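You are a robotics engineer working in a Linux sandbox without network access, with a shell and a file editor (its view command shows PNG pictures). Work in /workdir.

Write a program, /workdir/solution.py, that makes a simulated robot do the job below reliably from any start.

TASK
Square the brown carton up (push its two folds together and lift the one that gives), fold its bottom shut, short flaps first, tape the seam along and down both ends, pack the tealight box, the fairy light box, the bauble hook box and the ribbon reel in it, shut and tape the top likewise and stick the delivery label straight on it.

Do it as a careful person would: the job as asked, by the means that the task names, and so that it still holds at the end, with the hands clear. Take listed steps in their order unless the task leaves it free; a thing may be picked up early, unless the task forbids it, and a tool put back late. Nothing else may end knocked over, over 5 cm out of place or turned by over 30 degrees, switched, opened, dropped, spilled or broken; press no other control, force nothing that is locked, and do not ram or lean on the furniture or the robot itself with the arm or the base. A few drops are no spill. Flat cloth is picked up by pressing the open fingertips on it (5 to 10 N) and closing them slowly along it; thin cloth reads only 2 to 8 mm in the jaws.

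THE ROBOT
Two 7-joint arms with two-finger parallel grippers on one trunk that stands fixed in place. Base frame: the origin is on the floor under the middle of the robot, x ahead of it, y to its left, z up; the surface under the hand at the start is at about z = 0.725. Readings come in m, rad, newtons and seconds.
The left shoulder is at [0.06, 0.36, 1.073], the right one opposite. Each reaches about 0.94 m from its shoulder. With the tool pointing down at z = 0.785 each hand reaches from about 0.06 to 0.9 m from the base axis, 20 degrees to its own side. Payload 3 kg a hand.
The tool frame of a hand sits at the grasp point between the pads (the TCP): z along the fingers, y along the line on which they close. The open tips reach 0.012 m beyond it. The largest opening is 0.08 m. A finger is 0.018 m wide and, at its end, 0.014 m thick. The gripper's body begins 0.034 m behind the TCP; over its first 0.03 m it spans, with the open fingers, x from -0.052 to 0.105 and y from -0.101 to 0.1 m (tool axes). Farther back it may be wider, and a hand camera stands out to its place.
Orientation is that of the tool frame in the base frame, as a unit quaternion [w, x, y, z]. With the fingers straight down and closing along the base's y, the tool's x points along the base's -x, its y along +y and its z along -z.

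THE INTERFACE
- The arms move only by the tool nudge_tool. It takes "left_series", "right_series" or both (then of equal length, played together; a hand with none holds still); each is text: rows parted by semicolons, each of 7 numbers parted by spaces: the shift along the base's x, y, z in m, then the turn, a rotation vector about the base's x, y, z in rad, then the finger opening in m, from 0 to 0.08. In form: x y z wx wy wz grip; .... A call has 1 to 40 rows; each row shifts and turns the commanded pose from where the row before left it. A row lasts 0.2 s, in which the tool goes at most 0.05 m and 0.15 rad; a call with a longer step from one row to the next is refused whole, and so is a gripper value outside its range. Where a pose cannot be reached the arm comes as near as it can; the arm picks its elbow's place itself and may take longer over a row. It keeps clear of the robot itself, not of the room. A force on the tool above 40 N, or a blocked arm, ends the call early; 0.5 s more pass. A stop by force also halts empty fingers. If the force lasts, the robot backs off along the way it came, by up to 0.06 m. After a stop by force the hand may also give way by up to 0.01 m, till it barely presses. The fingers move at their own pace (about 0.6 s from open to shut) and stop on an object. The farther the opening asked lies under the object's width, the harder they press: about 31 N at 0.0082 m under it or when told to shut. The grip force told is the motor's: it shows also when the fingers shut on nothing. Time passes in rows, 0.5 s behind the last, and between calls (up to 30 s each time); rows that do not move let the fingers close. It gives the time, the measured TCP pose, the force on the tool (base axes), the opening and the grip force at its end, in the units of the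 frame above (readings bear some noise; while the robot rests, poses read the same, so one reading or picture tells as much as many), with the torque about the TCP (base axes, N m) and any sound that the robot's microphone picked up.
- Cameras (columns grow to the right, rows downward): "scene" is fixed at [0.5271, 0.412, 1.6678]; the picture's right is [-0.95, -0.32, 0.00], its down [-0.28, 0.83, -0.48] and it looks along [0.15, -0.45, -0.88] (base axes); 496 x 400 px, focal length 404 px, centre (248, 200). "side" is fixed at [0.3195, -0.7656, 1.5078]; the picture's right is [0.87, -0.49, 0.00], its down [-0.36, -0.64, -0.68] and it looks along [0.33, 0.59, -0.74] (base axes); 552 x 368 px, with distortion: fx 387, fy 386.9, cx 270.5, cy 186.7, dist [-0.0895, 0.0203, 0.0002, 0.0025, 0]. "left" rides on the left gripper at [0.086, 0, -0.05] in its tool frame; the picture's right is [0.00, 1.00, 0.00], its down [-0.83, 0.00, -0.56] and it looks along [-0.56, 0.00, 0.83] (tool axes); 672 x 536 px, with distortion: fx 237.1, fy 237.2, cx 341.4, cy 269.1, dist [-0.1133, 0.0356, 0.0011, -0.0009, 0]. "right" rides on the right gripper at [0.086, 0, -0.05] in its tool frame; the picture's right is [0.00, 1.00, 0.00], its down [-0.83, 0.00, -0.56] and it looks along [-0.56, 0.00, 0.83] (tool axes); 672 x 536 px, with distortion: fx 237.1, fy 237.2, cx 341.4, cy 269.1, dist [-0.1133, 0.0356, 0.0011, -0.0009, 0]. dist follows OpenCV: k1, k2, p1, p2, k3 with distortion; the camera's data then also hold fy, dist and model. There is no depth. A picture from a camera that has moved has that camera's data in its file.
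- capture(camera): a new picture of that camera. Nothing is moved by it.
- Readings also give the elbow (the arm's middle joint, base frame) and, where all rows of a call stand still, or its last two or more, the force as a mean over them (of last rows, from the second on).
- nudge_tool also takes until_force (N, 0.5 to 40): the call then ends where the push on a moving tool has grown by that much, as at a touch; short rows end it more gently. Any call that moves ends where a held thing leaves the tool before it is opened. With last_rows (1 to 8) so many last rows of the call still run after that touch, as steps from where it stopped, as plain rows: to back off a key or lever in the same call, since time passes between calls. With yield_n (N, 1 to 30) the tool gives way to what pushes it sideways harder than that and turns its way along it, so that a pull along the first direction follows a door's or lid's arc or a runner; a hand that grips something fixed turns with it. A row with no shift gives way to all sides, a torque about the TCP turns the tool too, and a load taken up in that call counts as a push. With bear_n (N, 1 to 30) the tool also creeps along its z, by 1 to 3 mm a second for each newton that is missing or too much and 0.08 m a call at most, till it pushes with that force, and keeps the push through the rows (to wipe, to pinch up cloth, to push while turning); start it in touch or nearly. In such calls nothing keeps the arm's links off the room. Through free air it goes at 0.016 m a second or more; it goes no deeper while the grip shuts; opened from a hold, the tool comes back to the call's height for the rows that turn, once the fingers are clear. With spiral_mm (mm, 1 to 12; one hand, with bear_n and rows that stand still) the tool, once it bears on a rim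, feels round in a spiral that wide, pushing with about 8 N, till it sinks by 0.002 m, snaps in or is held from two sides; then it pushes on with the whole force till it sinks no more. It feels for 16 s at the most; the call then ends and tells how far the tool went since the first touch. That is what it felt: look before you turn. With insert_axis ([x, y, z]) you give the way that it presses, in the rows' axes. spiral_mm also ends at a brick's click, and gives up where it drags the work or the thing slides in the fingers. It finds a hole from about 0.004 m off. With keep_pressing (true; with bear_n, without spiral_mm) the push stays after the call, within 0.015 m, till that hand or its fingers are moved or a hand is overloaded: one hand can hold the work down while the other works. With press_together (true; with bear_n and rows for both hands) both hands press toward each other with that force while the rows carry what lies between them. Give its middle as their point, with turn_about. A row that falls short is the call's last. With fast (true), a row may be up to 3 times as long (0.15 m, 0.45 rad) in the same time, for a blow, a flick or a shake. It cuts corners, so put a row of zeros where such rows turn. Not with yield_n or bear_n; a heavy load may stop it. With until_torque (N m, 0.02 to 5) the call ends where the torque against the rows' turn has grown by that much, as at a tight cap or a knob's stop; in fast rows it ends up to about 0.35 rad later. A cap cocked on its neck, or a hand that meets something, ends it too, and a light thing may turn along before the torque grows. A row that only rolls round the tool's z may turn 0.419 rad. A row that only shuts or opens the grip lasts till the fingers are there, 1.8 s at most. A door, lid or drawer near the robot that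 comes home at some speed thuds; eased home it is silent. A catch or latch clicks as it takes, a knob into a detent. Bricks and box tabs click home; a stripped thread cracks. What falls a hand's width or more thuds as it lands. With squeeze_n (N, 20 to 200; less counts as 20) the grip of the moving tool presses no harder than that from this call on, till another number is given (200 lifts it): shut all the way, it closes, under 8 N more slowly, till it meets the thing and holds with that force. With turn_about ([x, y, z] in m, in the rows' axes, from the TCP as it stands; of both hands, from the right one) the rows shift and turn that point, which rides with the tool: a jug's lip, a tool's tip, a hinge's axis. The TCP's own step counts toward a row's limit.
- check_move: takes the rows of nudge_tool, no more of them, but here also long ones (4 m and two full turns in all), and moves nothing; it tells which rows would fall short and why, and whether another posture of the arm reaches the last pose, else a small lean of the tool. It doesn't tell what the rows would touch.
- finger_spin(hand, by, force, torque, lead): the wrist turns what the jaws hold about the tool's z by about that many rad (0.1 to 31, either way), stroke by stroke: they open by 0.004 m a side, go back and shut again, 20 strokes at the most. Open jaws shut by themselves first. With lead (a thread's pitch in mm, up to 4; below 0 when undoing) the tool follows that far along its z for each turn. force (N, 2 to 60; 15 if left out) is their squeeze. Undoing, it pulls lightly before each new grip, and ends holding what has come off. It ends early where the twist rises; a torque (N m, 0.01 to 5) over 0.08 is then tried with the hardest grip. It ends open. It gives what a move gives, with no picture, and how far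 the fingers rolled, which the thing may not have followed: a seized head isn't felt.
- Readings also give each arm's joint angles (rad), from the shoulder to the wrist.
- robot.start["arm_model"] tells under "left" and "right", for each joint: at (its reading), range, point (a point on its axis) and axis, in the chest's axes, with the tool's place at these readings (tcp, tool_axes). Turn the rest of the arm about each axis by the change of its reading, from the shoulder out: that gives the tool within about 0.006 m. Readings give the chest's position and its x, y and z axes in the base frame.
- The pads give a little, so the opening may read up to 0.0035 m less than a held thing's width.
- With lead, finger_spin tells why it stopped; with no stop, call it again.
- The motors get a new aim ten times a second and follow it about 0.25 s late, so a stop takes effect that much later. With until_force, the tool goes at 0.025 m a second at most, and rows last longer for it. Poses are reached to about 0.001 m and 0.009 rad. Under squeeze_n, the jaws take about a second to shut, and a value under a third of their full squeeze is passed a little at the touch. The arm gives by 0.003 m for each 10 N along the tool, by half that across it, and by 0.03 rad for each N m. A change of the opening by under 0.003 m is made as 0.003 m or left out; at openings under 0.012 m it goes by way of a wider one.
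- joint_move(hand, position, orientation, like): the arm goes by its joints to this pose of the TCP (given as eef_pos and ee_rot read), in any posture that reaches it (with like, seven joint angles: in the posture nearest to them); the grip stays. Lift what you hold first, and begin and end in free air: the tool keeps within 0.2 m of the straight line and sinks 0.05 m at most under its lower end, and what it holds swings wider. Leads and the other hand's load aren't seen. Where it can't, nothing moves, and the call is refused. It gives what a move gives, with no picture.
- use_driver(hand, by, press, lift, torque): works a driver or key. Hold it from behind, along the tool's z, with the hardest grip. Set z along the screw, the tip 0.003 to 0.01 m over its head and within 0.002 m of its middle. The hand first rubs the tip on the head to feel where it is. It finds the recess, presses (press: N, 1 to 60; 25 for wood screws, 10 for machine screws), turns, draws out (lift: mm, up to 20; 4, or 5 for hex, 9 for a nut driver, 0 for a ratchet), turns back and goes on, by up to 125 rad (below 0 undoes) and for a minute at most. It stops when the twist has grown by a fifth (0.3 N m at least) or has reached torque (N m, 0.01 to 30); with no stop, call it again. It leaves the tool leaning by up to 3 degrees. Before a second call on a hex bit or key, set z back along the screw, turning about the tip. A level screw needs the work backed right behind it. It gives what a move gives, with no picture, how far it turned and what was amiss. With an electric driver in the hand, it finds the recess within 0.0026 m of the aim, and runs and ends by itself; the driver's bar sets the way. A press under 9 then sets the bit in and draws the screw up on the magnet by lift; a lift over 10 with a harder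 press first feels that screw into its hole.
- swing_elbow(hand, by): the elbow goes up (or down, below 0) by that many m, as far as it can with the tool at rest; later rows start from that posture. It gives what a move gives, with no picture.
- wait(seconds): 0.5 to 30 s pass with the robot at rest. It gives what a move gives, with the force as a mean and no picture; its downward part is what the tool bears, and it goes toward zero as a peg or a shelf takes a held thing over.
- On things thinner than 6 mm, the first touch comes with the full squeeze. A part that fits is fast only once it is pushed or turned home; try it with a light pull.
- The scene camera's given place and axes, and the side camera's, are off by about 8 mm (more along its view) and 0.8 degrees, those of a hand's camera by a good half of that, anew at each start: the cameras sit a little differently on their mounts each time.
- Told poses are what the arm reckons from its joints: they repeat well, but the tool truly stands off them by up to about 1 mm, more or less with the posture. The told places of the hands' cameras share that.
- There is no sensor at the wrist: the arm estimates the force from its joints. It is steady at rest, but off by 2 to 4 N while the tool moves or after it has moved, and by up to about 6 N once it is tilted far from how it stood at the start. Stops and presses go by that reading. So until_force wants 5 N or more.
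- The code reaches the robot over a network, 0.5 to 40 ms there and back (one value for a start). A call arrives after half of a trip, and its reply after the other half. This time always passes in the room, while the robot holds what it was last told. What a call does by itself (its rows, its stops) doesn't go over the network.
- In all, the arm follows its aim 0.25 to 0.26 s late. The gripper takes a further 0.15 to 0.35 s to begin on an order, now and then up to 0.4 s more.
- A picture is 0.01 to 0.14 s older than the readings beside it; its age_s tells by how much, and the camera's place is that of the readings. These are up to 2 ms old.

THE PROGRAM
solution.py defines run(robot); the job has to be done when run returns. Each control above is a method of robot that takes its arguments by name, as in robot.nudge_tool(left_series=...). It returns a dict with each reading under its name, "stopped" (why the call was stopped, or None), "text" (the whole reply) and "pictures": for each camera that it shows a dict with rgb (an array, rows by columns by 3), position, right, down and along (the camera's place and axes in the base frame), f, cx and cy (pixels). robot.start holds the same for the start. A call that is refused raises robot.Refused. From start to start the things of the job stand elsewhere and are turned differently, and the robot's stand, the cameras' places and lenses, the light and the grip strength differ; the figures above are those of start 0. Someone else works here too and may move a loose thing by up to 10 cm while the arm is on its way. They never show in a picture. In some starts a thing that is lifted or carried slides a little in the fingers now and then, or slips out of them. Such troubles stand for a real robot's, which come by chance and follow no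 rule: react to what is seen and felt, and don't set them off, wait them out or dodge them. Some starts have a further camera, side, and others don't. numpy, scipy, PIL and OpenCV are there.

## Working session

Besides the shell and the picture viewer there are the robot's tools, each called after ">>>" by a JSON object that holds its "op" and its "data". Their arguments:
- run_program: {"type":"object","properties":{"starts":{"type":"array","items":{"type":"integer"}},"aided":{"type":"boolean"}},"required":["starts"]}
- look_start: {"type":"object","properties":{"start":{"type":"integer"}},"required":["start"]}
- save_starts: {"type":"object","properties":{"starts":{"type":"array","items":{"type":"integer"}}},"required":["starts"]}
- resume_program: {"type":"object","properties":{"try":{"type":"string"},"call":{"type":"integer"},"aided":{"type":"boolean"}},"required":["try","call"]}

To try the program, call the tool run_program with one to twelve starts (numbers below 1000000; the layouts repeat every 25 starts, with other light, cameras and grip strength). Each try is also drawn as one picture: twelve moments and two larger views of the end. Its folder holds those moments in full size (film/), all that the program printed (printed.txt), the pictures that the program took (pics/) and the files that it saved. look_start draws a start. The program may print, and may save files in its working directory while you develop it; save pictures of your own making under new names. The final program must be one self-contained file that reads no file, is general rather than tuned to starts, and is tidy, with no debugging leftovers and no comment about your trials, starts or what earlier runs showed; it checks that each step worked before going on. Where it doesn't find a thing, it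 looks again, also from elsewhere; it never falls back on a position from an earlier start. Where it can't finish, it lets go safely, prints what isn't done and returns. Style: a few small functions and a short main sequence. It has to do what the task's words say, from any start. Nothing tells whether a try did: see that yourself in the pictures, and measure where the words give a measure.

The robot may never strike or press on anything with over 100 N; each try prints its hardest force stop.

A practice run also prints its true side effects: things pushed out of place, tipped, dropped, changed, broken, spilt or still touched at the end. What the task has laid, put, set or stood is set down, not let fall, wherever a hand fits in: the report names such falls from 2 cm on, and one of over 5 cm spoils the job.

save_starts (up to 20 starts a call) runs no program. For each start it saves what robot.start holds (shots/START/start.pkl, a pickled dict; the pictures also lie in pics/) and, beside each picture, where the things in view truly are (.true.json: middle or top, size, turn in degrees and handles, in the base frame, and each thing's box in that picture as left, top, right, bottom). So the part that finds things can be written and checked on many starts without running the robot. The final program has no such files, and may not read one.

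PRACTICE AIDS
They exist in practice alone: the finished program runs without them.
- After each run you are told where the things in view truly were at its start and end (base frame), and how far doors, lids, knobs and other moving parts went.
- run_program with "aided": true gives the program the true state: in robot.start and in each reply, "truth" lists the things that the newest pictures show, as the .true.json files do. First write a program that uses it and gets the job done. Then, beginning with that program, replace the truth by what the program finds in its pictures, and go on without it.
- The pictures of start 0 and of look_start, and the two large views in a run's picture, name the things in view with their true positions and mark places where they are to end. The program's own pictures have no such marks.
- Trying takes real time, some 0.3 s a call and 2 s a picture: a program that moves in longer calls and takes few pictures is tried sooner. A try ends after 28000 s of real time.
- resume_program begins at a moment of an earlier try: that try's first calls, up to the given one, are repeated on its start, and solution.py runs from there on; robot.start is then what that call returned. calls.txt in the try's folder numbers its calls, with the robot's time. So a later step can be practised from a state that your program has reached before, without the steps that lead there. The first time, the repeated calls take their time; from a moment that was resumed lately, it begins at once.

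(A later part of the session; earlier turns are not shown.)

View /workdir/runs/050_start6/film.png

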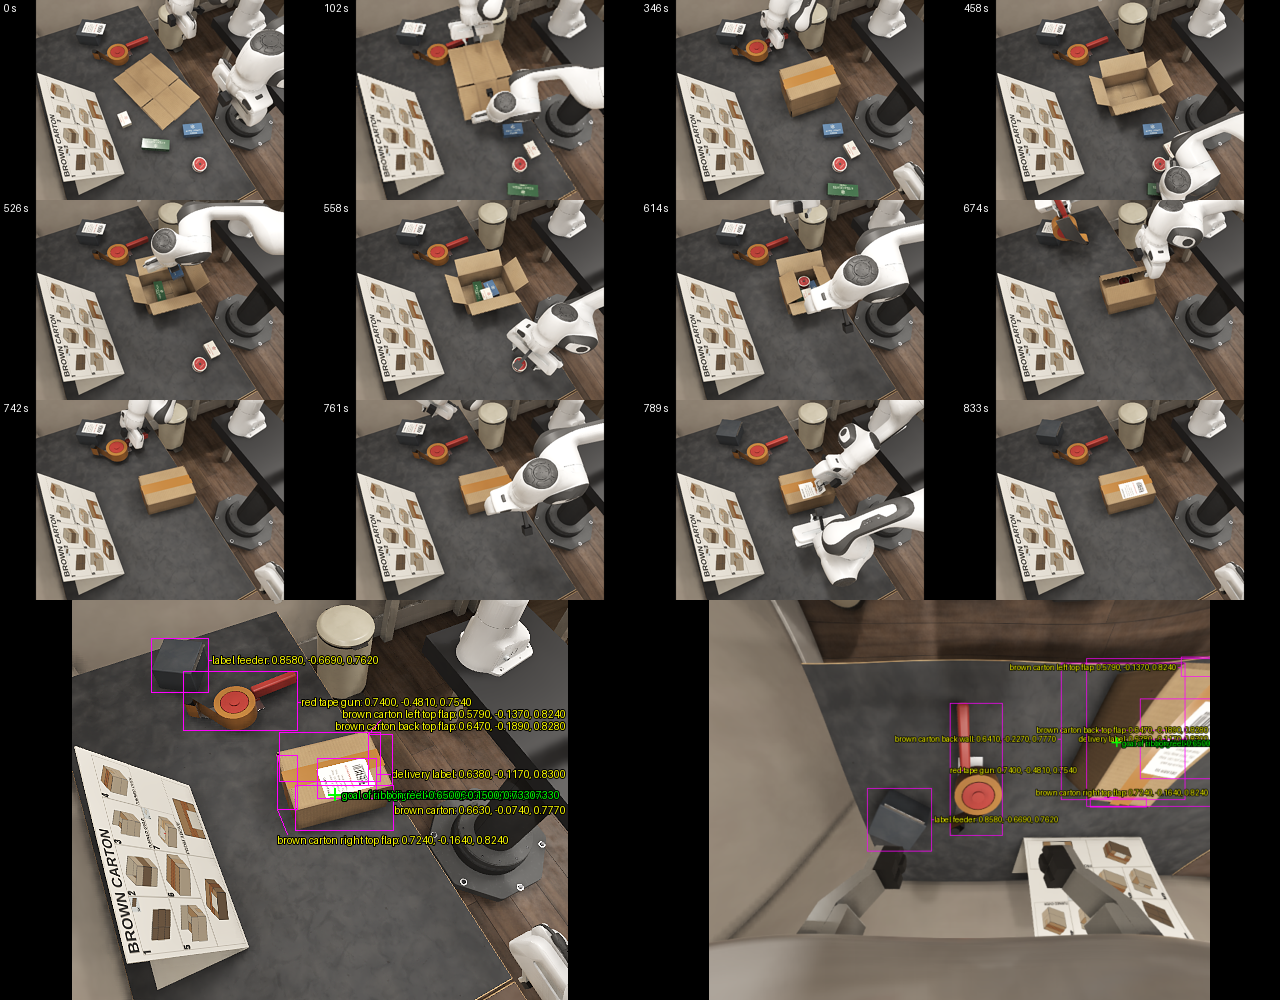

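```bash
cd /workdir && wc -l src/*.py && cat mk.sh && cat src/1_core.py
```

```text
  202 src/1_core.py
  110 src/2_shapes.py
   84 src/3_truth.py
  579 src/4_steps.py
   37 src/5_dev.py
   21 src/5_x.py
 1033 total
#!/bin/bash
# mk.sh sight main [run stage [stop]]
cd /workdir; cat src/1_core.py src/2_shapes.py src/3_${1:-truth}.py src/4_steps.py src/5_${2:-dev}.py > solution.py
python3 - "$@" <<'P'
import sys,base64,pickle,glob
a=sys.argv[1:]; s=open('/workdir/solution.py').read()
if len(a)>3 and a[2]!='-':
    f=glob.glob(f'/workdir/runs/{a[2]}*/stage{int(a[3]):02d}.pkl')[0]; b=open(f,'rb').read()
    s=s.replace('RESUME = None','RESUME = '+repr(base64.b64encode(b))); print('resume',f.split('/')[-2],'call',pickle.loads(b)['calls'])
if len(a)>4: s=s.replace('STOP = None','STOP = '+a[4])
open('/workdir/solution.py','w').write(s)
P
python3 -m py_compile solution.py && wc -l solution.py
"""Square a flat carton up, tape its bottom, pack four goods in it, tape its top and label it.

Lengths are in metres and angles in degrees. A spot is (x, y, yaw) on the table; the steps give their
poses in the frame of the spot at which the hand cameras have just seen the thing.
"""
import itertools
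from collections import namedtuple

import cv2
import numpy as np
from scipy.spatial.transform import Rotation

X, Y, Z = np.eye(3)
DOWN = np.diag([-1.0, 1.0, -1.0])
SIDE = {'left': 1, 'right': -1}
TABLE = 0.725
TIP = 0.012                      # fingertips beyond the grasp point
FINGER = 0.009                   # half the width of a finger
SHOULDER = np.array([0.06, 0.36, 1.073])
WORK = np.array([0.646, -0.14, -7.0])    # where both hands reach all round the carton
EASY_POSTURE = [0, 0, 0, 2.1, 0, 1, 0]

Pose = namedtuple('Pose', 'p R grip')


class Trouble(Exception):
    """A move or a step did not go as planned."""


# ---------------------------------------------------------------- geometry

def vec(*values):
    return np.array(values, float)


def sin(angle):
    return np.sin(np.radians(angle))


def cos(angle):
    return np.cos(np.radians(angle))


def rot(axis, angle):
    return cv2.Rodrigues(np.radians(angle) * np.asarray(axis, float))[0]


def wrap(angle, period=360):
    return (angle + period / 2) % period - period / 2


def aim(yaw, lean=0, toward=0):
    """Fingers down and turned by yaw, the wrist leaning toward the given compass direction."""
    return rot(rot(Z, toward) @ Y, lean) @ rot(Z, yaw) @ DOWN


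def tip(point, R, grip=None):
    """The pose that has its fingertips at the point."""
    return Pose(np.asarray(point, float) - TIP * R[:, 2], R, grip)


def shifted(pose, by, grip=None):
    return Pose(pose.p + by, pose.R, pose.grip if grip is None else grip)


def at(spot, points):
    """Points given in the frame of a spot, in the base frame."""
    return np.asarray(points) @ rot(Z, spot[2]).T + vec(spot[0], spot[1], 0)


def seen_from(spot, points):
    """Points given in the base frame, in the frame of a spot."""
    return (np.asarray(points) - vec(spot[0], spot[1], 0)) @ rot(Z, spot[2])


def placed(spot, pose):
    return Pose(at(spot, pose.p), rot(Z, spot[2]) @ pose.R, pose.grip)


def apart(spot, other):
    """How far two spots differ, a turn counting as its arc at 0.1 m."""
    return np.hypot(*(spot[:2] - other[:2])) + 0.1 * abs(np.radians(wrap(spot[2] - other[2])))


def swing_and_twist(hand, R):
    """Split an orientation into a lean from straight down and a roll within the wrist's range."""
    axis = np.cross(-Z, R[:, 2])
    lean = np.degrees(np.arctan2(np.linalg.norm(axis), -R[2, 2]))
    swing = axis * lean / max(np.linalg.norm(axis), 1e-9)
    rest = rot(swing, -1) @ R @ DOWN
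    middle = SIDE[hand] * (-60 + 0.75 * lean)
    return np.r_[swing, middle + wrap(np.degrees(np.arctan2(rest[1, 0], rest[0, 0])) - middle)]


def between(hand, start, end, count):
    """Evenly spaced poses from start to end that never roll the wrist past its stop."""
    first, last = swing_and_twist(hand, start.R), swing_and_twist(hand, end.R)
    for share in np.linspace(0, 1, count + 1)[1:]:
        turn = first + share * (last - first)
        yield Pose(start.p + share * (end.p - start.p), rot(turn[:3], 1) @ aim(turn[3]), end.grip)


# ---------------------------------------------------------------- moving

class Arms:
    """Plays lists of poses on one arm or on both together."""

    def __init__(self, robot):
        self.robot = robot
        self.readings = robot.start
        self.heard = ''
        self.goal = {hand: self.pose(hand)._replace(grip=0.08) for hand in SIDE}

    def pose(self, hand):
        w, x, y, z = self.readings[hand + '_ee_rot']
        return Pose(np.array(self.readings[hand + '_eef_pos']), Rotation.from_quat([x, y, z, w]).as_matrix(), None)

    def force(self, hand):
        return np.array(self.readings[hand + '_ft_force'])

    def width(self, hand):
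        return self.readings[hand + '_width']

    def note(self, reply):
        self.readings = reply
        self.heard += ' '.join(line for line in reply['text'].split('\n') if 'heard' in line)

    def wait(self, seconds):
        self.note(self.robot.wait(seconds=seconds))

    def paths(self, ways, step, turn):
        """Cut the ways into rows of the same number, each path starting at the present goal."""
        paths = {hand: [self.goal[hand]] for hand in ways}
        for ends in itertools.zip_longest(*ways.values()):
            legs, count = {}, 1
            for hand, end in zip(ways, ends):
                start = paths[hand][-1]
                end = start if end is None else end._replace(grip=start.grip if end.grip is None else end.grip)
                change = swing_and_twist(hand, end.R) - swing_and_twist(hand, start.R)
                angle = np.linalg.norm(change[:3]) + abs(change[3])
                count = max(count, np.linalg.norm(end.p - start.p) / step, angle / turn)
                legs[hand] = (start, end)
            for hand, leg in legs.items():
                paths[hand] += between(hand, *leg, int(np.ceil(count - 1e-6)))
        return paths

    @staticmethod
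    def series(paths):
        def row(a, b):
            turn = Rotation.from_matrix(b.R @ a.R.T).as_rotvec()
            return ' '.join(f'{value:.6f}' for value in (*(b.p - a.p), *turn, np.clip(b.grip, 0, 0.08)))
        return {hand + '_series': '; '.join(map(row, path, path[1:])) for hand, path in paths.items()}

    def move(self, spot=(0, 0, 0), left=(), right=(), step=0.045, turn=8, **options):
        """Follow the poses, given in the frame of the spot. Returns whether a touch ended the move."""
        ways = {hand: [placed(spot, pose) for pose in way] for hand, way in zip(SIDE, (left, right)) if way}
        paths = self.paths(ways, step, turn)
        for first in range(0, len(next(iter(paths.values()))) - 1, 40):
            part = {hand: path[first:first + 41] for hand, path in paths.items()}
            self.note(self.robot.nudge_tool(**self.series(part), **options))
            reply = self.readings
            fault = reply['stopped'] or next((l for l in reply['text'].split('\n') if 'out of reach' in l), None)
            for hand, path in part.items():
                strayed = fault or 'bear_n' in options
                self.goal[hand] = self.pose(hand)._replace(grip=path[-1].grip) if strayed else path[-1]
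            if fault and 'until_force' in options and 'as much as was asked' in fault:
                return True
            if fault:
                raise Trouble(fault)
        return False

    def shift(self, hand, by, grip=None, **options):
        return self.move(**{hand: [shifted(self.goal[hand], by, grip)]}, **options)

    def grip(self, hand, opening, **options):
        self.shift(hand, 0 * Z, opening, **options)

    def route(self, hand, end, height):
        """Up to the height, across, and down to the end."""
        start = self.goal[hand]
        return [shifted(start, max(0, height - start.p[2]) * Z), shifted(end, max(0, height - end.p[2]) * Z), end]

    def travel(self, spot=(0, 0, 0), height=1.06, turn=8, **ends):
        self.move(turn=turn, **{hand: self.route(hand, placed(spot, end), height) for hand, end in ends.items()})

    def tangled(self, hand, limit=1.6):
        """Whether the shoulder has flipped into its mirrored posture, in which the elbow gets in the way."""
        angles = self.readings[hand + '_joint angles']
        return max(abs(angles[0]), abs(angles[2]), abs(angles[4])) > limit

    def untangle(self, hand, pose):
        """Go by the joints to the pose, in the plain posture."""
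        x, y, z, w = Rotation.from_matrix(pose.R).as_quat()
        self.note(self.robot.joint_move(hand=hand, position=list(map(float, pose.p)), like=EASY_POSTURE,
                                        orientation=list(map(float, (w, x, y, z)))))
        self.goal[hand] = self.pose(hand)._replace(grip=self.goal[hand].grip)

    def reaches(self, hand, way):
        paths = self.paths({hand: way}, step=0.25, turn=30)
        return 'every row is in reach' in self.robot.check_move(**self.series(paths))['text']
```

```bash
cd /workdir && cat src/2_shapes.py && cat src/3_truth.py && cat src/5_dev.py
```

```text
# ---------------------------------------------------------------- shapes
# A shape is a list of prisms, and a prism is an array of its two end polygons.

CARD = 0.0035
LENGTH, WIDTH, HEIGHT, FLAP = 0.22, 0.15, 0.102, 0.0755     # from crease to crease
STEP = 0.004                     # the short flaps' creases lie this much nearer to the middle
FOLD = (LENGTH + WIDTH) / 2      # from the middle of the flat carton to either fold
GOODS = {'tealight box': (0.118, 0.042, 0.036), 'fairy light box': (0.085, 0.05, 0.04),
         'bauble hook box': (0.065, 0.045, 0.025), 'ribbon reel': (0.056, 0.056, 0.03)}
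LABEL = (0.114, 0.076)
FEEDER = TABLE + 0.075
HANDLE = vec(-0.043, -0.017, TABLE + 0.029)                  # where the tape gun is gripped
ROLLER = vec(0.1388, -0.0512, TABLE + 0.029)
ROLLER_RADIUS = 0.012

# The squared carton turns about its cross axis by quarters; each stance has its own middle height.
ON_END, BOTTOM_UP, ON_OTHER_END, UPRIGHT = range(4)
MIDDLE = TABLE + vec(LENGTH / 2 + CARD, HEIGHT / 2 + FLAP, LENGTH / 2 + CARD, (HEIGHT + CARD) / 2)
OUTWARD = (-X, X, Y, -Y)         # near, far, left and right wall

# The hand as boxes in the tool frame: body, cable block, camera, camera stalk and wrist.
HAND = [((-0.02, -0.102, -0.06), (0.02, 0.102, -0.034)), ((-0.031, -0.102, -0.125), (0.031, 0.102, -0.06)),
        ((-0.052, -0.015, -0.08), (0, 0.015, -0.045)), ((0.068, -0.013, -0.075), (0.105, 0.013, -0.04)),
        ((0, -0.013, -0.085), (0.105, 0.013, -0.06)), ((-0.055, -0.055, -0.3), (0.055, 0.055, -0.1))]


def slab(corner, a, b, c):
    ring = corner + np.array([0 * a, a, a + b, b])
    return np.array([ring, ring + c])


def block(x, y, z):
    """A box between the given limits."""
    return slab(vec(x[0], y[0], z[0]), (x[1] - x[0]) * X, (y[1] - y[0]) * Y, (z[1] - z[0]) * Z)


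def drum(x, y, radius, z):
    angles = np.arange(0, 360, 18)
    return np.array([np.c_[x + radius * cos(angles), y + radius * sin(angles), 0 * angles + level] for level in z])


def flat_shape():
    long, short = HEIGHT / 2 + FLAP, HEIGHT / 2 + FLAP - STEP
    return [block((-long, long), (FOLD - LENGTH, FOLD), (TABLE, TABLE + CARD)),
            block((-long, long), (-FOLD, LENGTH - FOLD), (TABLE + 0.009, TABLE + 0.0125)),
            block((-short, short), (-FOLD, FOLD), (TABLE + 0.003, TABLE + 0.0085))]


def carton_shape(stance, shear, top, bottom):
    """The squared carton, given its flaps' angles as they lie round the end that is (or will next be) up."""
    shape = []
    for out, *angles in zip(OUTWARD, top, bottom):
        is_long = abs(out[1])
        along = np.cross(Z, out) * (LENGTH if is_long else WIDTH)
        corner = out * (WIDTH if is_long else LENGTH) / 2 - along / 2
        half = HEIGHT / 2 - (0 if is_long else STEP)
        shape.append(slab(corner - half * Z, along, 2 * half * Z, CARD * out))
        for up, angle in zip((Z, -Z), angles):
            flap, face = up * cos(angle) - out * sin(angle), out * cos(angle) + up * sin(angle)
            shape.append(slab(corner + half * up + CARD / 2 * (out - face), along, FLAP * flap, CARD * face))
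    skew = np.array([[cos(shear), 0, 0], [sin(shear), 1, 0], [0, 0, 1]])
    turn = rot(Y, -90) if stance in (ON_END, ON_OTHER_END) else np.eye(3)
    middle = MIDDLE[stance] if turn[2, 2] > 0.5 else TABLE + CARD + LENGTH / 2 * cos(shear)
    return [prism @ (turn @ skew).T + middle * Z for prism in shape]


def good_shape(name):
    length, width, height = GOODS[name]
    if length == width:
        return [drum(0, 0, width / 2, (TABLE, TABLE + height))]
    return [block((-length / 2, length / 2), (-width / 2, width / 2), (TABLE, TABLE + height))]


def gun_shape():
    return [block((-0.153, -0.03), (-0.028, -0.006), (TABLE + 0.014, TABLE + 0.044)),
            drum(0.0344, 0.0084, 0.0528, (TABLE + 0.005, TABLE + 0.053)),
            block((0.07, 0.151), (-0.063, -0.01), (TABLE, TABLE + 0.058))]


def label_shape():
    return [block((-LABEL[0] / 2, LABEL[0] / 2), (-LABEL[1] / 2, LABEL[1] / 2), (FEEDER - 0.0002, FEEDER))]


def cloud(shape, spacing=0.012):
    """Points all over the shape's side faces and its two ends."""
    points = []
    for prism in shape:
        axis = prism.mean(axis=1, keepdims=True).repeat(prism.shape[1], axis=1)
        for inner, outer in ((prism[0], prism[1]), (axis[0], prism[0]), (axis[1], prism[1])):
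            for a, b, c, d in zip(inner, outer, np.roll(inner, 1, 0), np.roll(outer, 1, 0)):
                u = np.linspace(0, 1, 2 + int(np.linalg.norm(b - a) / spacing))[:, None, None]
                v = np.linspace(0, 1, 2 + int(np.linalg.norm(d - b) / spacing))[None, :, None]
                points.append(((a + u * (b - a)) * (1 - v) + (c + u * (d - c)) * v).reshape(-1, 3))
    return np.unique(np.concatenate(points).round(3), axis=0)


def gap(points, boxes):
    """The least distance from the points to the boxes; negative where one is inside."""
    beyond = [np.maximum(low - points, points - high) for low, high in np.array(boxes)]
    return min((np.linalg.norm(np.maximum(d, 0), axis=1) + np.minimum(d.max(axis=1), 0)).min() for d in beyond)


def hand_gap(pose, points):
    """How near the hand comes to the points or to the table."""
    outer = pose.grip / 2 + 0.014
    fingers = [((-FINGER, -outer, -0.01), (FINGER, outer, TIP)), ((-0.011, -outer - 0.012, -0.034), (0.011, outer + 0.012, -0.01))]
    lowest = pose.p[2] + (np.array(HAND) * pose.R[2]).min(axis=1).sum(axis=1).min()
    return min(gap((points - pose.p) @ pose.R, HAND + fingers), lowest - TABLE - 0.004)


# ---------------------------------------------------------------- seeing (truth-backed, dev only)
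import pickle


class Bench:
    """The arms and what is known about the things on the table."""

    def __init__(self, robot):
        self.robot, self.arms = robot, Arms(robot)
        self.spot = {}
        self.stance, self.shear = None, 0.0
        self.flaps, self.under = np.zeros(4), np.zeros(4)
        self.count = 0

    def shape(self, name):
        if name == 'carton':
            return flat_shape() if self.stance is None else carton_shape(self.stance, self.shear, self.flaps, self.under)
        return good_shape(name) if name in GOODS else gun_shape() if name == 'tape gun' else label_shape()

    def points_of(self, name):
        return at(self.spot[name], cloud(self.shape(name)))

    def points(self, but):
        return np.concatenate([self.points_of(name) for name in self.spot if name != but])

    def truth(self, hands, tag=''):
        T, pics = {}, {}
        for cam in (*hands, 'scene'):
            reply = self.robot.capture(camera=cam)
            t = reply.get('truth') or []
            T.update({x['name']: x for x in t})
            pics[cam] = dict(reply['pictures'][cam])
        self.count += 1
        pickle.dump({'pics': pics, 'truth': T, 'tag': tag, 'stance': self.stance, 'goal': {h: tuple(g) for h, g in self.arms.goal.items()},
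                     'under': self.under, 'flaps': self.flaps, 'readings': {k: v for k, v in self.arms.readings.items() if k.startswith(('left_', 'right_'))}},
                    open(f"look{self.count:03d}_{tag.replace(' ', '_')}.pkl", 'wb'))
        self.T = T
        return T

    def survey(self):
        for k, (x, y, z, yaw, lean) in enumerate(((0.56, 0.2, 1.06, 0, 0), (0.62, 0.12, 1.0, -70, 0), (0.56, 0.07, 0.98, 50, 10), (0.66, 0.09, 1.0, -150, 18))):
            self.arms.move(left=[Pose(vec(x, y, z), aim(yaw, lean, 180), 0.08)], right=[Pose(vec(x, -y - 0.24, z), aim(-yaw, lean, 180), 0.08)])
            T = self.truth(SIDE, 'survey')
            for name in ('carton', 'tape gun', 'label', *GOODS):
                self.read(name, T)

    def read(self, name, T):
        if name != 'carton':
            t = T.get({'tape gun': 'red tape gun', 'label': 'delivery label'}.get(name, name))
            if t: self.spot[name] = vec(*t['centre'][:2], t['yaw'] + (90 if name == 'label' else 0))
            return
        W = {n: T.get('brown carton ' + n) for n in ('left wall', 'back wall', 'right wall')}
        if self.stance is None:
            t = W['back wall']
            if t:
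                yaw = T['brown carton']['yaw'] + 90 if 'brown carton' in T else np.degrees(np.arctan2(-t['axis'][1], -t['axis'][0]))
                self.spot[name] = vec(*(np.array(t['centre']) + rot(Z, yaw) @ vec(0, 0.075, 0))[:2], yaw)
            return
        f, b = T.get('brown carton'), W['back wall']
        if f and b:
            c = (np.array(f['centre']) + b['centre']) / 2
            d = np.array(f['centre']) - b['centre']
            yaw = wrap(np.degrees(np.arctan2(d[1], d[0])), 90)
            self.shear = 0
            if self.stance in (BOTTOM_UP, UPRIGHT): yaw = wrap(f['yaw'], 90)
            self.spot[name] = vec(c[0], c[1], yaw)
            if self.stance == UPRIGHT:
                for k, names in ((0, ('left', 'right')), (2, ('front', 'back'))):
                    now = [t['now'] for n, t in T.items() if 'top flap' in n and n.split()[2] in names]
                    if now: self.flaps[k:k + 2] = np.mean(now)
                self.under[:] = 90
            print('   carton', self.stance, c.round(4), round(yaw, 1), 'theta', 180 - b['now'], 'tilt', f['tilt'], self.flap_text(T))
        else:
            print('   carton not listed', bool(f), bool(b))

    def flap_text(self, T):
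        return ' '.join(f"{n.split()[2][0]}{n.split()[3][0]}={t['now']:.0f}" for n, t in sorted(T.items()) if 'flap' in n and abs(t['now']) > 1)

    def look(self, name, *hands):
        """Find the thing again with these hands' cameras; returns its spot."""
        self.read(name, self.truth(hands, name))
        return self.spot[name]


import base64, pickle, traceback
RESUME = None
STOP = None
class Counting:
    def __init__(s, robot): s.robot, s.n, s.start, s.Refused = robot, 0, robot.start, robot.Refused
    def __getattr__(s, k):
        def f(**a):
            s.n += 1; return getattr(s.robot, k)(**a)
        return f

def print(*a):
    with open('log.txt', 'a') as f: f.write(' '.join(map(str, a)) + '\n')

def run(robot):
    np.set_printoptions(suppress=True, linewidth=200)
    robot = Counting(robot); first = 0
    if RESUME and 'left_eef_pos' not in robot.start: robot.start = robot.wait(seconds=0.5)
    bench = Bench(robot)
    if RESUME:
        st = pickle.loads(base64.b64decode(RESUME)); first = st.pop('index'); robot.n += st.pop('calls')
        bench.arms.goal = {h: Pose(*g) for h, g in st.pop('goal').items()}; bench.__dict__.update(st)
    def survey(bench): bench.survey()
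    def ready(bench): inspect_carton(bench); park(bench, 'right')
    def done(bench): park(bench, 'left', 'right')
    plan = [(survey,), (make_room,), (clear_behind,), (open_up,), (roll_over,), (spread_long_flaps,), (shut_flaps, -15), (tape,),
            (roll_over,), (roll_over,), (spread_long_flaps,), (spread_short_flaps,), (ready,), *[(pack, n) for n in GOODS], (shut_flaps, -58), (tape,), (peel_label,), (stick_label,), (done,)]
    for k, (f, *a) in list(enumerate(plan))[first:STOP]:
        st = {n: v for n, v in bench.__dict__.items() if n not in ('robot', 'arms', 'T')}
        pickle.dump(dict(st, index=k, calls=robot.n, goal={h: tuple(g) for h, g in bench.arms.goal.items()}), open(f'stage{k:02d}.pkl', 'wb'))
        print(f'== {k} {f.__name__} {a or ""} call {robot.n} t={bench.arms.readings["time"]}')
        try:
            for h in SIDE:
                if bench.arms.tangled(h) and f is not stick_label: print('   tangled', h, bench.arms.readings[h + '_joint angles']); park(bench, h)
            try: f(bench, *a)
            except Moved: f(bench, *a)
        except Trouble as e:
            print('TROUBLE', str(e)[:300], [f'{t.name}:{t.lineno}' for t in traceback.extract_tb(e.__traceback__)]); bench.truth(SIDE, 'trouble'); return
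```

```bash
cd /workdir && cat src/4_steps.py | head -420
```

```text
# ---------------------------------------------------------------- common moves

def park(bench, *hands):
    arms = bench.arms
    rest = {hand: Pose(vec(0.64, -0.04 + 0.46 * SIDE[hand], 1.06), DOWN, 0.08) for hand in hands}
    try:
        arms.travel(**rest)
    except Trouble as e:
        print('   park', e)
        if min(arms.goal[hand].p[2] for hand in hands) < 1.0:
            raise
    for hand in hands:
        if arms.tangled(hand, 0.8) or np.linalg.norm(arms.goal[hand].p - rest[hand].p) > 0.01:
            print('   untangle', hand, arms.readings[hand + '_joint angles'])
            arms.untangle(hand, rest[hand])


def approach(bench, name, height=1.06, **hover):
    """Bring the hands to poses near the thing and look, until it is seen to have stayed where it was."""
    for _ in range(4):
        spot = bench.spot[name]
        bench.arms.travel(spot, height, **hover)
        if apart(spot, bench.look(name, *hover)) < 0.012:
            return bench.spot[name]
        height = 0
    raise Trouble(f'the {name} keeps moving')


def inspect_carton(bench):
    """Look at the squared carton from both sides."""
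    level = MIDDLE[bench.stance] + 0.23
    return approach(bench, 'carton', **{hand: tip((-0.02, 0.21 * s, level), aim(-90 * s, 12, 90 * s), 0.08)
                                        for hand, s in SIDE.items()})


def both(pose_of, *args):
    """Mirrored ways for the two hands, from a function of the side and each of the values."""
    return {hand: [pose_of(s, *values) for values in zip(*args)] for hand, s in SIDE.items()}


# ---------------------------------------------------------------- squaring the carton

def room_to_open(spot, others):
    """How much room the flat carton and the hands at its folds have at a spot."""
    zones = [((-0.128, -FOLD, 0), (0.128, FOLD, 2)), ((-0.105, -FOLD - 0.045, 0), (0.105, FOLD + 0.035, 2)),
             ((-0.02, -FOLD - 0.085, 0), (0.02, FOLD + 0.04, 2))]
    return gap(seen_from(spot, others), zones)


def make_room(bench):
    """Slide the flat carton, under the fingertips, to where both its folds are free."""
    arms = bench.arms
    for _ in range(7):
        others = bench.points('carton')
        spots = [WORK * (1, 1, 0) + offset for offset in itertools.product((-0.005, 0.015), np.arange(-0.08, 0.1, 0.01), range(-12, 13, 4))]
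        goal = max(spots, key=lambda spot: min(room_to_open(spot, others), 0.03) - 0.05 * apart(spot, WORK))
        if room_to_open(goal, others) < 0.012:
            move_aside(bench, min(GOODS, key=lambda name: room_to_open(goal, bench.points_of(name))), 0.16)
            continue
        if apart(bench.spot['carton'], goal) < 0.04 and room_to_open(bench.spot['carton'], others) > min(room_to_open(goal, others), 0.02) - 0.01:
            return
        press = tip((0, -0.035, TABLE + 0.025), DOWN, 0.08)
        spot = approach(bench, 'carton', 0.95, right=shifted(press, 0.18 * Z))
        arms.move(spot, right=[press])
        arms.shift('right', -0.025 * Z, until_force=6)
        press.p[2] = arms.goal['right'].p[2]
        arms.move(spot + 1.05 * (goal - spot), right=[press], step=0.008, turn=2, bear_n=8)
        arms.shift('right', 0.22 * Z)
        print('   drag goal', goal.round(3), 'room', round(room_to_open(goal, others), 3), 'got', bench.look('carton', 'right').round(3))


def on_folds(opening, rise, left_lean, right_lean, slide, lift, squeeze):
    """A finger edge of each hand in the groove of a fold, for a carton opened and tipped by these angles."""
    hinge = vec(0, FOLD - LENGTH + slide, TABLE + CARD + lift)
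    left = hinge + LENGTH * vec(0, cos(rise), sin(rise)) + 0.0007 * max(0, cos(opening)) * Z
    right = hinge + WIDTH * vec(0, -cos(opening - rise), sin(opening - rise))
    right -= vec(0, 0.001 * sin(opening), 0.0025 * max(0, cos(opening)))
    inward = squeeze * (right - left) / np.linalg.norm(right - left)
    poses = []
    for point, R in ((left + inward, aim(90, left_lean, 90)), (right - inward, aim(-90, right_lean, -90))):
        poses.append(tip(point - FINGER * R[:, 0], R, 0.05))
    return poses


def follow_folds(arms, keys, first_spot, last_spot=None, step=0.01):
    keys = np.array(keys, float)
    shares = np.linspace(0, 1, 5 * len(keys) - 4)[1:]
    ways = []
    for share in shares:
        key = [np.interp(share, np.linspace(0, 1, len(keys)), column) for column in keys.T]
        spot = first_spot if last_spot is None else first_spot + share * (last_spot - first_spot)
        ways.append([placed(spot, pose) for pose in on_folds(*key)])
    arms.move(left=[left for left, _ in ways], right=[right for _, right in ways], step=step, turn=3)


def open_up(bench):
    """Push the folds together, lift the one that gives, bend the corners past square and stand the carton on end."""
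    arms = bench.arms
    left, right = on_folds(2, 0, 10, 15, 0, 0, -0.007)
    spot = approach(bench, 'carton', 0.95, left=shifted(left, 0.13 * Z), right=shifted(right, 0.13 * Z))
    arms.move(spot, left=[shifted(left, 0.008 * Z)], right=[shifted(right, 0.008 * Z)], step=0.03)
    error = {}
    for hand in SIDE:
        arms.shift(hand, -0.016 * Z, until_force=6, step=0.002)
        p, R, _ = arms.goal[hand]
        error[hand] = np.clip(p[2] + TIP * R[2, 2] - FINGER * abs(R[2, 0]) - TABLE - 0.0002, -0.002, 0.002) * Z
        print('   table', hand, error[hand][2].round(4), arms.force(hand))
        arms.shift(hand, 0.002 * Z)
    for opening, squeeze in ((2, -0.007), (2, 0.006), (6, 0.006), (6, 0.011), (10, 0.009), (15, 0.005)):
        poses = on_folds(opening, 0, 10, 15, 0, 0, squeeze)
        arms.move(spot, **{hand: [shifted(pose, error[hand])] for hand, pose in zip(SIDE, poses)}, step=0.003)
        print('   open', opening, arms.force('left'), arms.force('right'))
    raised, bent = (35, 0, 15, 15, 0, 0.045, 0.002), (135, 43, 80, 32, -0.04, 0.008, 0.002)
    follow_folds(arms, [(15, 0, 10, 15, 0, 0, 0.005), (35, 0, 15, 15, 0, 0.008, 0.002), raised], spot)
    print('   raised', arms.force('left'), arms.force('right'))
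    goal = vec(*at(WORK, 0.0365 * Y)[:2], WORK[2])
    follow_folds(arms, [raised, (55, 0, 37, 15, -0.02, 0.045, 0.002), (85, 14, 55, 21, -0.04, 0.03, 0.002),
                        (110, 25, 73, 25, -0.04, 0.015, 0.002), bent], spot, goal)
    arms.wait(20)
    print('   bent', arms.force('left'), arms.force('right'))
    follow_folds(arms, [bent, (115, 62, 45, 48, 0, 0.008, 0.002), (100, 74, 25, 58, 0.03, 0.003, 0.002),
                        (90, 78, 15, 58, 0.04, 0.0005, 0.002), (84, 76, 15, 56, 0.04, 0.0005, 0.002)], goal)
    left, right = arms.goal['left'], arms.goal['right']
    arms.move(left=[shifted(left, vec(0, 0.02, 0.03))], right=[shifted(right, vec(0, -0.025, 0.02))], step=0.01)
    arms.move(left=[shifted(left, vec(0, 0.08, 0.06))], right=[shifted(right, vec(0, -0.06, 0.13))])
    bench.stance, bench.spot['carton'] = ON_END, WORK.copy()
    inspect_carton(bench)


# For each stance: the hands' roll at the start, the grip from the carton's middle, and the wrists' lean.
ROLLS = {ON_END: (-90, vec(0, 0, 0.046), 0), BOTTOM_UP: (-35, vec(-0.046, 0, 0), 0),
         ON_OTHER_END: (-90, vec(-0.026, 0, 0.038), 12)}


def roll_over(bench):
    """Take the carton by its long walls between both hands, turn it by a quarter and set it down."""
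    arms = bench.arms
    start, offset, lean = ROLLS[bench.stance]
    hold = -0.008 if lean else -0.006

    def clasp(side, point, turned, spare):
        reach = WIDTH / 2 + CARD + FINGER * sin(lean) + spare
        return tip(point + side * reach * Y, rot(Y, start + turned) @ aim(90 * side, 90 - lean, 90 * side), 0.08 if lean else 0.06)

    first = MIDDLE[bench.stance] * Z + offset
    last = MIDDLE[bench.stance + 1] * Z + rot(Y, 90) @ offset
    spot = approach(bench, 'carton', **{hand: clasp(s, first + 0.06 * Z, 0, 0.08) for hand, s in SIDE.items()})
    arms.move(spot, **both(clasp, [first], [0], [0.025]))
    arms.move(spot, **both(clasp, [first], [0], [hold]), step=0.005)
    print('   clasp', lean, hold, arms.force('left'), arms.force('right'))
    if arms.force('left')[1] - arms.force('right')[1] < 4:
        raise Trouble('the hands did not meet the carton')

    def swing(side, share):
        point = vec(first[0] + share * (last[0] - first[0]), 0, TABLE + 0.225)
        if lean:
            point[2] = TABLE + first[2] - TABLE + (last[2] - TABLE) * sin(90 * share) - (first[2] - TABLE) * (1 - cos(90 * share)) + 0.015
        return placed(spot + share * (WORK - spot), clasp(side, point, 90 * share, hold))

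    arms.move(**both(swing, np.linspace(0, 1, 17)), step=0.02)
    print('   turned', arms.force('left'), arms.force('right'), arms.heard); arms.heard = ''
    arms.move(WORK, **both(clasp, [last + 0.015 * Z], [90], [hold]), step=0.02)
    arms.move(WORK, **both(clasp, [last - 0.0005 * Z] * 2, [90, 90], [hold, 0.015]), step=0.005)
    arms.move(WORK, **both(clasp, [last + 0.03 * Z], [90], [0.07]))
    bench.stance, bench.spot['carton'] = bench.stance + 1, WORK.copy()
    if bench.stance == ON_OTHER_END:
        bench.flaps, bench.under = bench.under, bench.flaps
    inspect_carton(bench)


# ---------------------------------------------------------------- flaps

def rim(bench):
    """The height of the long flaps' creases."""
    return MIDDLE[bench.stance] + HEIGHT / 2


def on_flap(bench, out, angle, radius, R, grip, inside=False):
    """The fingertips against a flap that stands at the angle (0 upright, 90 shut), so far from its crease."""
    is_long = abs(out[1])
    crease = out * (WIDTH if is_long else LENGTH) / 2 + (rim(bench) - (0 if is_long else STEP)) * Z
    face = (out * cos(angle) + Z * sin(angle)) * (-1 if inside else 1)
    along = Z * cos(angle) - out * sin(angle)
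    bulk = FINGER * abs(face @ R[:, 0]) + (0.012 + grip / 2) * abs(face @ R[:, 1])
    if not inside:
        overhang = max(0, face @ R[:, 2]) / max(0.3, -along @ R[:, 2]) if angle < 0 else 0
        bulk += CARD / 2 + (FLAP - radius) * overhang
    return tip(crease + radius * along + bulk * face, R, grip)


def from_side(side, lean):
    return aim(-90 * side, lean, 90 * side)


def from_end(side, angle=0):
    """The left hand works the near short flap and the right hand the far one, leaning back where that is far out."""
    return aim(0, 33, 180) if side > 0 else aim(180, np.interp(angle, (-60, -15), (12, 0)), 180)


def sweep(bench, pose_of, first, last, back, hold, wide=0):
    """Both hands swing a pair of flaps, so that their pushes cancel, and hold them until the creases have set."""
    arms = bench.arms
    start = {hand: shifted(pose_of(s, first), -s * wide * X) for hand, s in SIDE.items()}
    spot = approach(bench, 'carton', **{hand: shifted(pose, 0.1 * Z) for hand, pose in start.items()})
    arms.move(spot, **{hand: [pose] for hand, pose in start.items()}, step=0.03)
    arms.move(spot, **both(pose_of, np.linspace(first, last, 18)), step=0.012)
    print('   swept', arms.force('left'), arms.force('right'))
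    arms.wait(hold)
    arms.move(spot, **both(pose_of, np.linspace(last, back, 6)[1:]), step=0.02)
    arms.move(**{hand: [shifted(arms.goal[hand], vec(0, y * s, 0.09)) for y in (0, 0.09)] for hand, s in SIDE.items()})


def spread_long_flaps(bench):
    def push(side, angle):
        return on_flap(bench, side * Y, angle, np.interp(angle, (-100, -60, 0), (0.047, 0.051, 0.066)), from_side(side, np.interp(angle, (-35, 9), (14, 23))), 0.04, True)
    sweep(bench, push, 9, -100, -35, 3)


def spread_short_flaps(bench):
    def push(side, angle):
        R = aim(0, np.interp(angle, (-50, 0), (22, 33)), 180) if side > 0 else from_end(side)
        return on_flap(bench, -side * X, angle, np.interp(angle, (-85, 0), (0.05, 0.066)), R, 0, True)
    sweep(bench, push, 12, -85, -25, 5)


def fold_short_flaps(bench, first):
    def push(side, angle):
        return on_flap(bench, -side * X, angle, np.interp(angle, (20, 115), (0.058, 0.045)), from_end(side, angle), 0)
    sweep(bench, push, first, 108, 35, 15, 0.025 if first < -20 else 0)


def fold_long_flaps(bench):
    """The right hand keeps both short flaps down until the left has folded a long one over them."""
    arms = bench.arms

    def push(side, angle, lean=45):
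        return on_flap(bench, side * Y, angle, np.interp(angle, (30, 90), (0.059, 0.045)), from_side(side, lean), 0.05)

    def beside(side):
        return [shifted(push(side, -62), vec(0, 0.05 * side, 0.06)), shifted(push(side, -62), vec(0, 0.02 * side, -0.004))]

    hold = tip((0, -0.045, rim(bench) - 0.002), aim(90), 0.08)
    spot = approach(bench, 'carton', left=shifted(beside(1)[0], 0.06 * Z), right=shifted(hold, 0.12 * Z))
    arms.move(spot, right=[shifted(hold, 0.055 * Z)], left=beside(1))
    arms.move(spot, right=[hold], step=0.01)
    print('   hold', arms.force('right'))
    arms.move(spot, left=[push(1, angle) for angle in range(-62, 59, 6)], step=0.01)
    arms.move(spot, right=[shifted(hold, 0.1 * Z), shifted(beside(-1)[0], 0.06 * Z), *beside(-1)])
    arms.move(spot, left=[push(1, angle, np.interp(angle, (58, 90), (45, 8))) for angle in range(62, 91, 4)], step=0.01)
    arms.shift('left', -0.004 * Z, step=0.003)
    print('   A down', arms.force('left'))
    arms.move(spot, right=[push(-1, angle) for angle in range(-62, 95, 6)], step=0.01)
    arms.wait(8)
    arms.move(spot, **both(lambda s, angle: push(s, angle, 8 if s > 0 else 45), range(90, 19, -10)), step=0.012)
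    arms.move(**{hand: [shifted(arms.goal[hand], vec(0, 0.06 * s, 0.08))] for hand, s in SIDE.items()})


def shut_flaps(bench, short_from):
    fold_short_flaps(bench, short_from)
    inspect_carton(bench)
    fold_long_flaps(bench)
    inspect_carton(bench)


# ---------------------------------------------------------------- tape

# The hand leans back until the handle's tail all but rests against it, so that the nose cannot droop.
GUN_GRASP = Pose(HANDLE, aim(0, 20, 180), 0.05)


def take_gun(bench):
    arms = bench.arms
    spot = approach(bench, 'tape gun', right=shifted(GUN_GRASP._replace(R=DOWN), 0.14 * Z))
    arms.move(spot, right=[shifted(GUN_GRASP, 0.05 * Z), shifted(GUN_GRASP, 0.01 * Z)], step=0.03)
    arms.move(spot, right=[GUN_GRASP], step=0.004)
    print('   at gun', arms.force('right'))
    arms.grip('right', 0, squeeze_n=200)
    gun_report(bench, 'gun gripped')
    arms.shift('right', 0.02 * Z, step=0.01)
    arms.shift('right', 0.18 * Z, step=0.03)
    gun_report(bench, 'gun lifted')


def gun_report(bench, tag, hands=('right',)):
    arms = bench.arms
    t = bench.truth(hands, tag).get('red tape gun')
    p, R, _ = arms.pose('right')
    if t:
        c, h = (np.array(t['centre']) - p) @ R, (np.array(t['handles'][0]) - p) @ R
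        print('   ' + tag, arms.width('right'), arms.readings['right_finger_force'], 'centre', c.round(4), 'droop', np.degrees(np.arctan2(c[2] - h[2], h[0] - c[0])).round(1), 'twist', np.degrees(np.arctan2(c[1] - h[1], np.hypot(c[2] - h[2], h[0] - c[0]))).round(1))


def put_gun_back(bench):
    arms = bench.arms
    spot, grasp = bench.spot['tape gun'], GUN_GRASP._replace(grip=None)
    arms.move(turn=6, right=[shifted(arms.goal['right'], (rim(bench) + 0.26 - arms.goal['right'].p[2]) * Z)])
    arms.move(WORK, right=[with_gun((-0.03, -0.3, rim(bench) + 0.03), 0)], turn=6)
    arms.move(spot, right=[shifted(grasp, 0.22 * Z), shifted(grasp, 0.03 * Z)], turn=6)
    gun_report(bench, 'gun back')
    arms.move(spot, right=[shifted(grasp, 0.0005 * Z)], step=0.005)
    arms.grip('right', 0.05)
    arms.shift('right', 0.15 * Z)
    print('   gun was', spot, 'is', bench.look('tape gun', 'right'))


def with_gun(point, tilt):
    """The pose that has the gun's roller at the point, its nose swung from straight down toward the robot."""
    gun = rot(Y, tilt) @ aim(-90, 90, -90) @ DOWN
    return Pose(np.asarray(point, float) - gun @ (ROLLER - HANDLE), gun @ GUN_GRASP.R, None)


def run_tape(bench):
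    """Up the far wall, along the seam and down the near wall, while the left hand holds the flaps shut."""
    arms = bench.arms
    top, end = rim(bench) + CARD / 2, LENGTH / 2 + CARD
    R = aim(0, 12, 180)

    def press(angle):
        radius = np.interp(angle, (35, 90), (0.058, 0.05))
        half = WIDTH / 2 - radius * sin(angle) + CARD / 2 * cos(angle)
        return tip((-0.058, 0, rim(bench) + radius * cos(angle) + CARD / 2 * sin(angle)), R, min(0.08, 2 * half))

    def roll(step, *path):
        arms.move(spot, right=[with_gun((x, 0, top + z), tilt) for x, z, tilt in path], step=step)
        print('   roll', path[-1], arms.force('right'), arms.readings['right_moment'][1], arms.width('right'), arms.heard)
        arms.heard = ''

    arms.move(bench.spot['carton'], right=[with_gun((end + 0.02, -0.26, top + 0.05), 10)], turn=6)
    spot = approach(bench, 'carton', left=shifted(press(35), 0.07 * Z))
    gun_report(bench, 'gun staged', SIDE)
    arms.move(spot, left=[press(35)])
    arms.move(spot, left=[press(angle) for angle in range(40, 91, 5)], step=0.006)
    arms.shift('left', -0.008 * Z, step=0.003)
    print('   pressed', arms.force('left'))
    arms.move(spot, right=[with_gun((end + 0.035, y, top + z), 10) for y, z in ((-0.12, 0.045), (0, 0.025), (0, -0.05))])
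    roll(0.005, (end + 0.005, -0.05, 10))
    roll(0.005, (end + 0.005, 0, 10))
    gun_report(bench, 'gun on wall')
    roll(0.004, *[(end + 0.005 * cos(a), 0.011 * sin(a), 10) for a in (30, 60, 90)], (end - 0.005, 0.01, 5), (end - 0.015, 0.007, -5))
    roll(0.005, (end - 0.04, 0.007, -15))
    steady = tip((0.05, 0.054, top - 0.002), from_side(1, 25), 0.04)
    arms.move(spot, left=[shifted(press(90), 0.05 * Z), tip((-0.05, 0.22, top + 0.09), R), shifted(steady, vec(0, 0.15, 0.08)),
                          shifted(steady, 0.06 * Z), shifted(steady, 0.014 * Z)])
    arms.move(spot, left=[steady], step=0.004)
    print('   steady', arms.force('left'))
    roll(0.008, (0, 0.007, -20), (0.008 - end, 0.008, -20))
    gun_report(bench, 'gun on top')
    roll(0.004, (-end, 0.011, -20), (-end - 0.006, 0.01, -35), (-end - 0.012, 0.006, -50), (-end - 0.012, -0.002, -50), (-end - 0.005, -0.004, -50))
    roll(0.005, (-end - 0.005, -0.05, -50))
    roll(0.005, (-end - 0.005, -0.05, -40), (-end - 0.009, -0.05, -30))
    roll(0.005, (-end - 0.05, -0.05, -30))
    arms.move(spot, left=[shifted(steady, 0.1 * Z)])
    park(bench, 'left')


def tape(bench):
    take_gun(bench)
    run_tape(bench)
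    put_gun_back(bench)
    inspect_carton(bench)


# ---------------------------------------------------------------- goods

# Where each good goes: how far from its middle it is held and with what lean it is picked up;
# then the fingertips in the carton, the lean about the jaws' line and the lean along the carton.
Slot = namedtuple('Slot', 'offset pick_lean point lean tilt')
SLOTS = {'tealight box': Slot(0.03, 8, (0.024, -0.026, TABLE + 0.055), 22, 16),
         'fairy light box': Slot(0.025, 3, (-0.027, -0.024, TABLE + 0.056), 22, -16),
         'ribbon reel': Slot(0, 20, (0.002, -0.037, TABLE + 0.066), 20, 0),
         'bauble hook box': Slot(0.008, 3, (0.002, 0.025, TABLE + 0.062), 3, 0)}
Grasp = namedtuple('Grasp', 'hand pose width')


def grasp_on(name, hand, turn, lean, tilt=0, skew=0, offset=0, depth=0.011):
    """A pinch on the top of a good, in its own frame; a positive lean raises the hand camera."""
    length, width, height = GOODS[name]
    width = length if turn % 180 == 90 else width
    R = rot(Z, turn + skew) @ rot(X, tilt) @ aim(0, lean)
    point = rot(Z, turn) @ vec(-offset, 0, TABLE + height - depth)
    return Grasp(hand, tip(point, R, min(0.08, width + 0.026 + abs(skew) / 2000)), width)


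def stretch(hand, pose):
    """The distance from the shoulder to the wrist."""
    return np.linalg.norm(pose.p - 0.21 * pose.R[:, 2] - SHOULDER * (1, SIDE[hand], 1))


def feasible(grasps, spot, others):
    """Those of the grasps on a good at the spot that are within reach and have room, with that room."""
    for grasp in grasps:
        pose = placed(spot, grasp.pose)
        twist = swing_and_twist(grasp.hand, pose.R)[3] * SIDE[grasp.hand]
        if stretch(grasp.hand, pose) < 0.775 and -215 < twist < 95:
            room = hand_gap(pose, others)
            if room > 0.002:
                yield grasp, min(room, 0.012)


def turns_for(name, quarters):
    length, width, _ = GOODS[name]
    return range(0, 360, 20 if length == width else 90 if quarters and length < 0.07 else 180)


def packing_grasps(name):
    return [grasp_on(name, 'left', turn, SLOTS[name].pick_lean, offset=SLOTS[name].offset) for turn in turns_for(name, False)]


def carrying_grasps(name):
    """All kinds of grasp, the plainest first."""
    length, width, height = GOODS[name]
    slants = ((0, 0),) if length == width else ((0, 0), (0, 15), (0, -15), (12, 0), (-12, 0), *itertools.product((12, -12), (15, -15)))
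    return [grasp_on(name, hand, turn, lean, tilt, skew, depth=min(height / 2, height - 0.016))
            for hand in SIDE for tilt, skew in slants for lean in (0, -12, -22, -28, 15, 25, 35, 45, 55)
            for turn in turns_for(name, True) if skew == 0 or turn % 180 == 0]


def obstacles(bench, name):
    """Points on all other things, and on whatever may stand behind the goods."""
    back = max(0.9, at(bench.spot[name], cloud(good_shape(name)))[:, 0].max()) + 0.02
```

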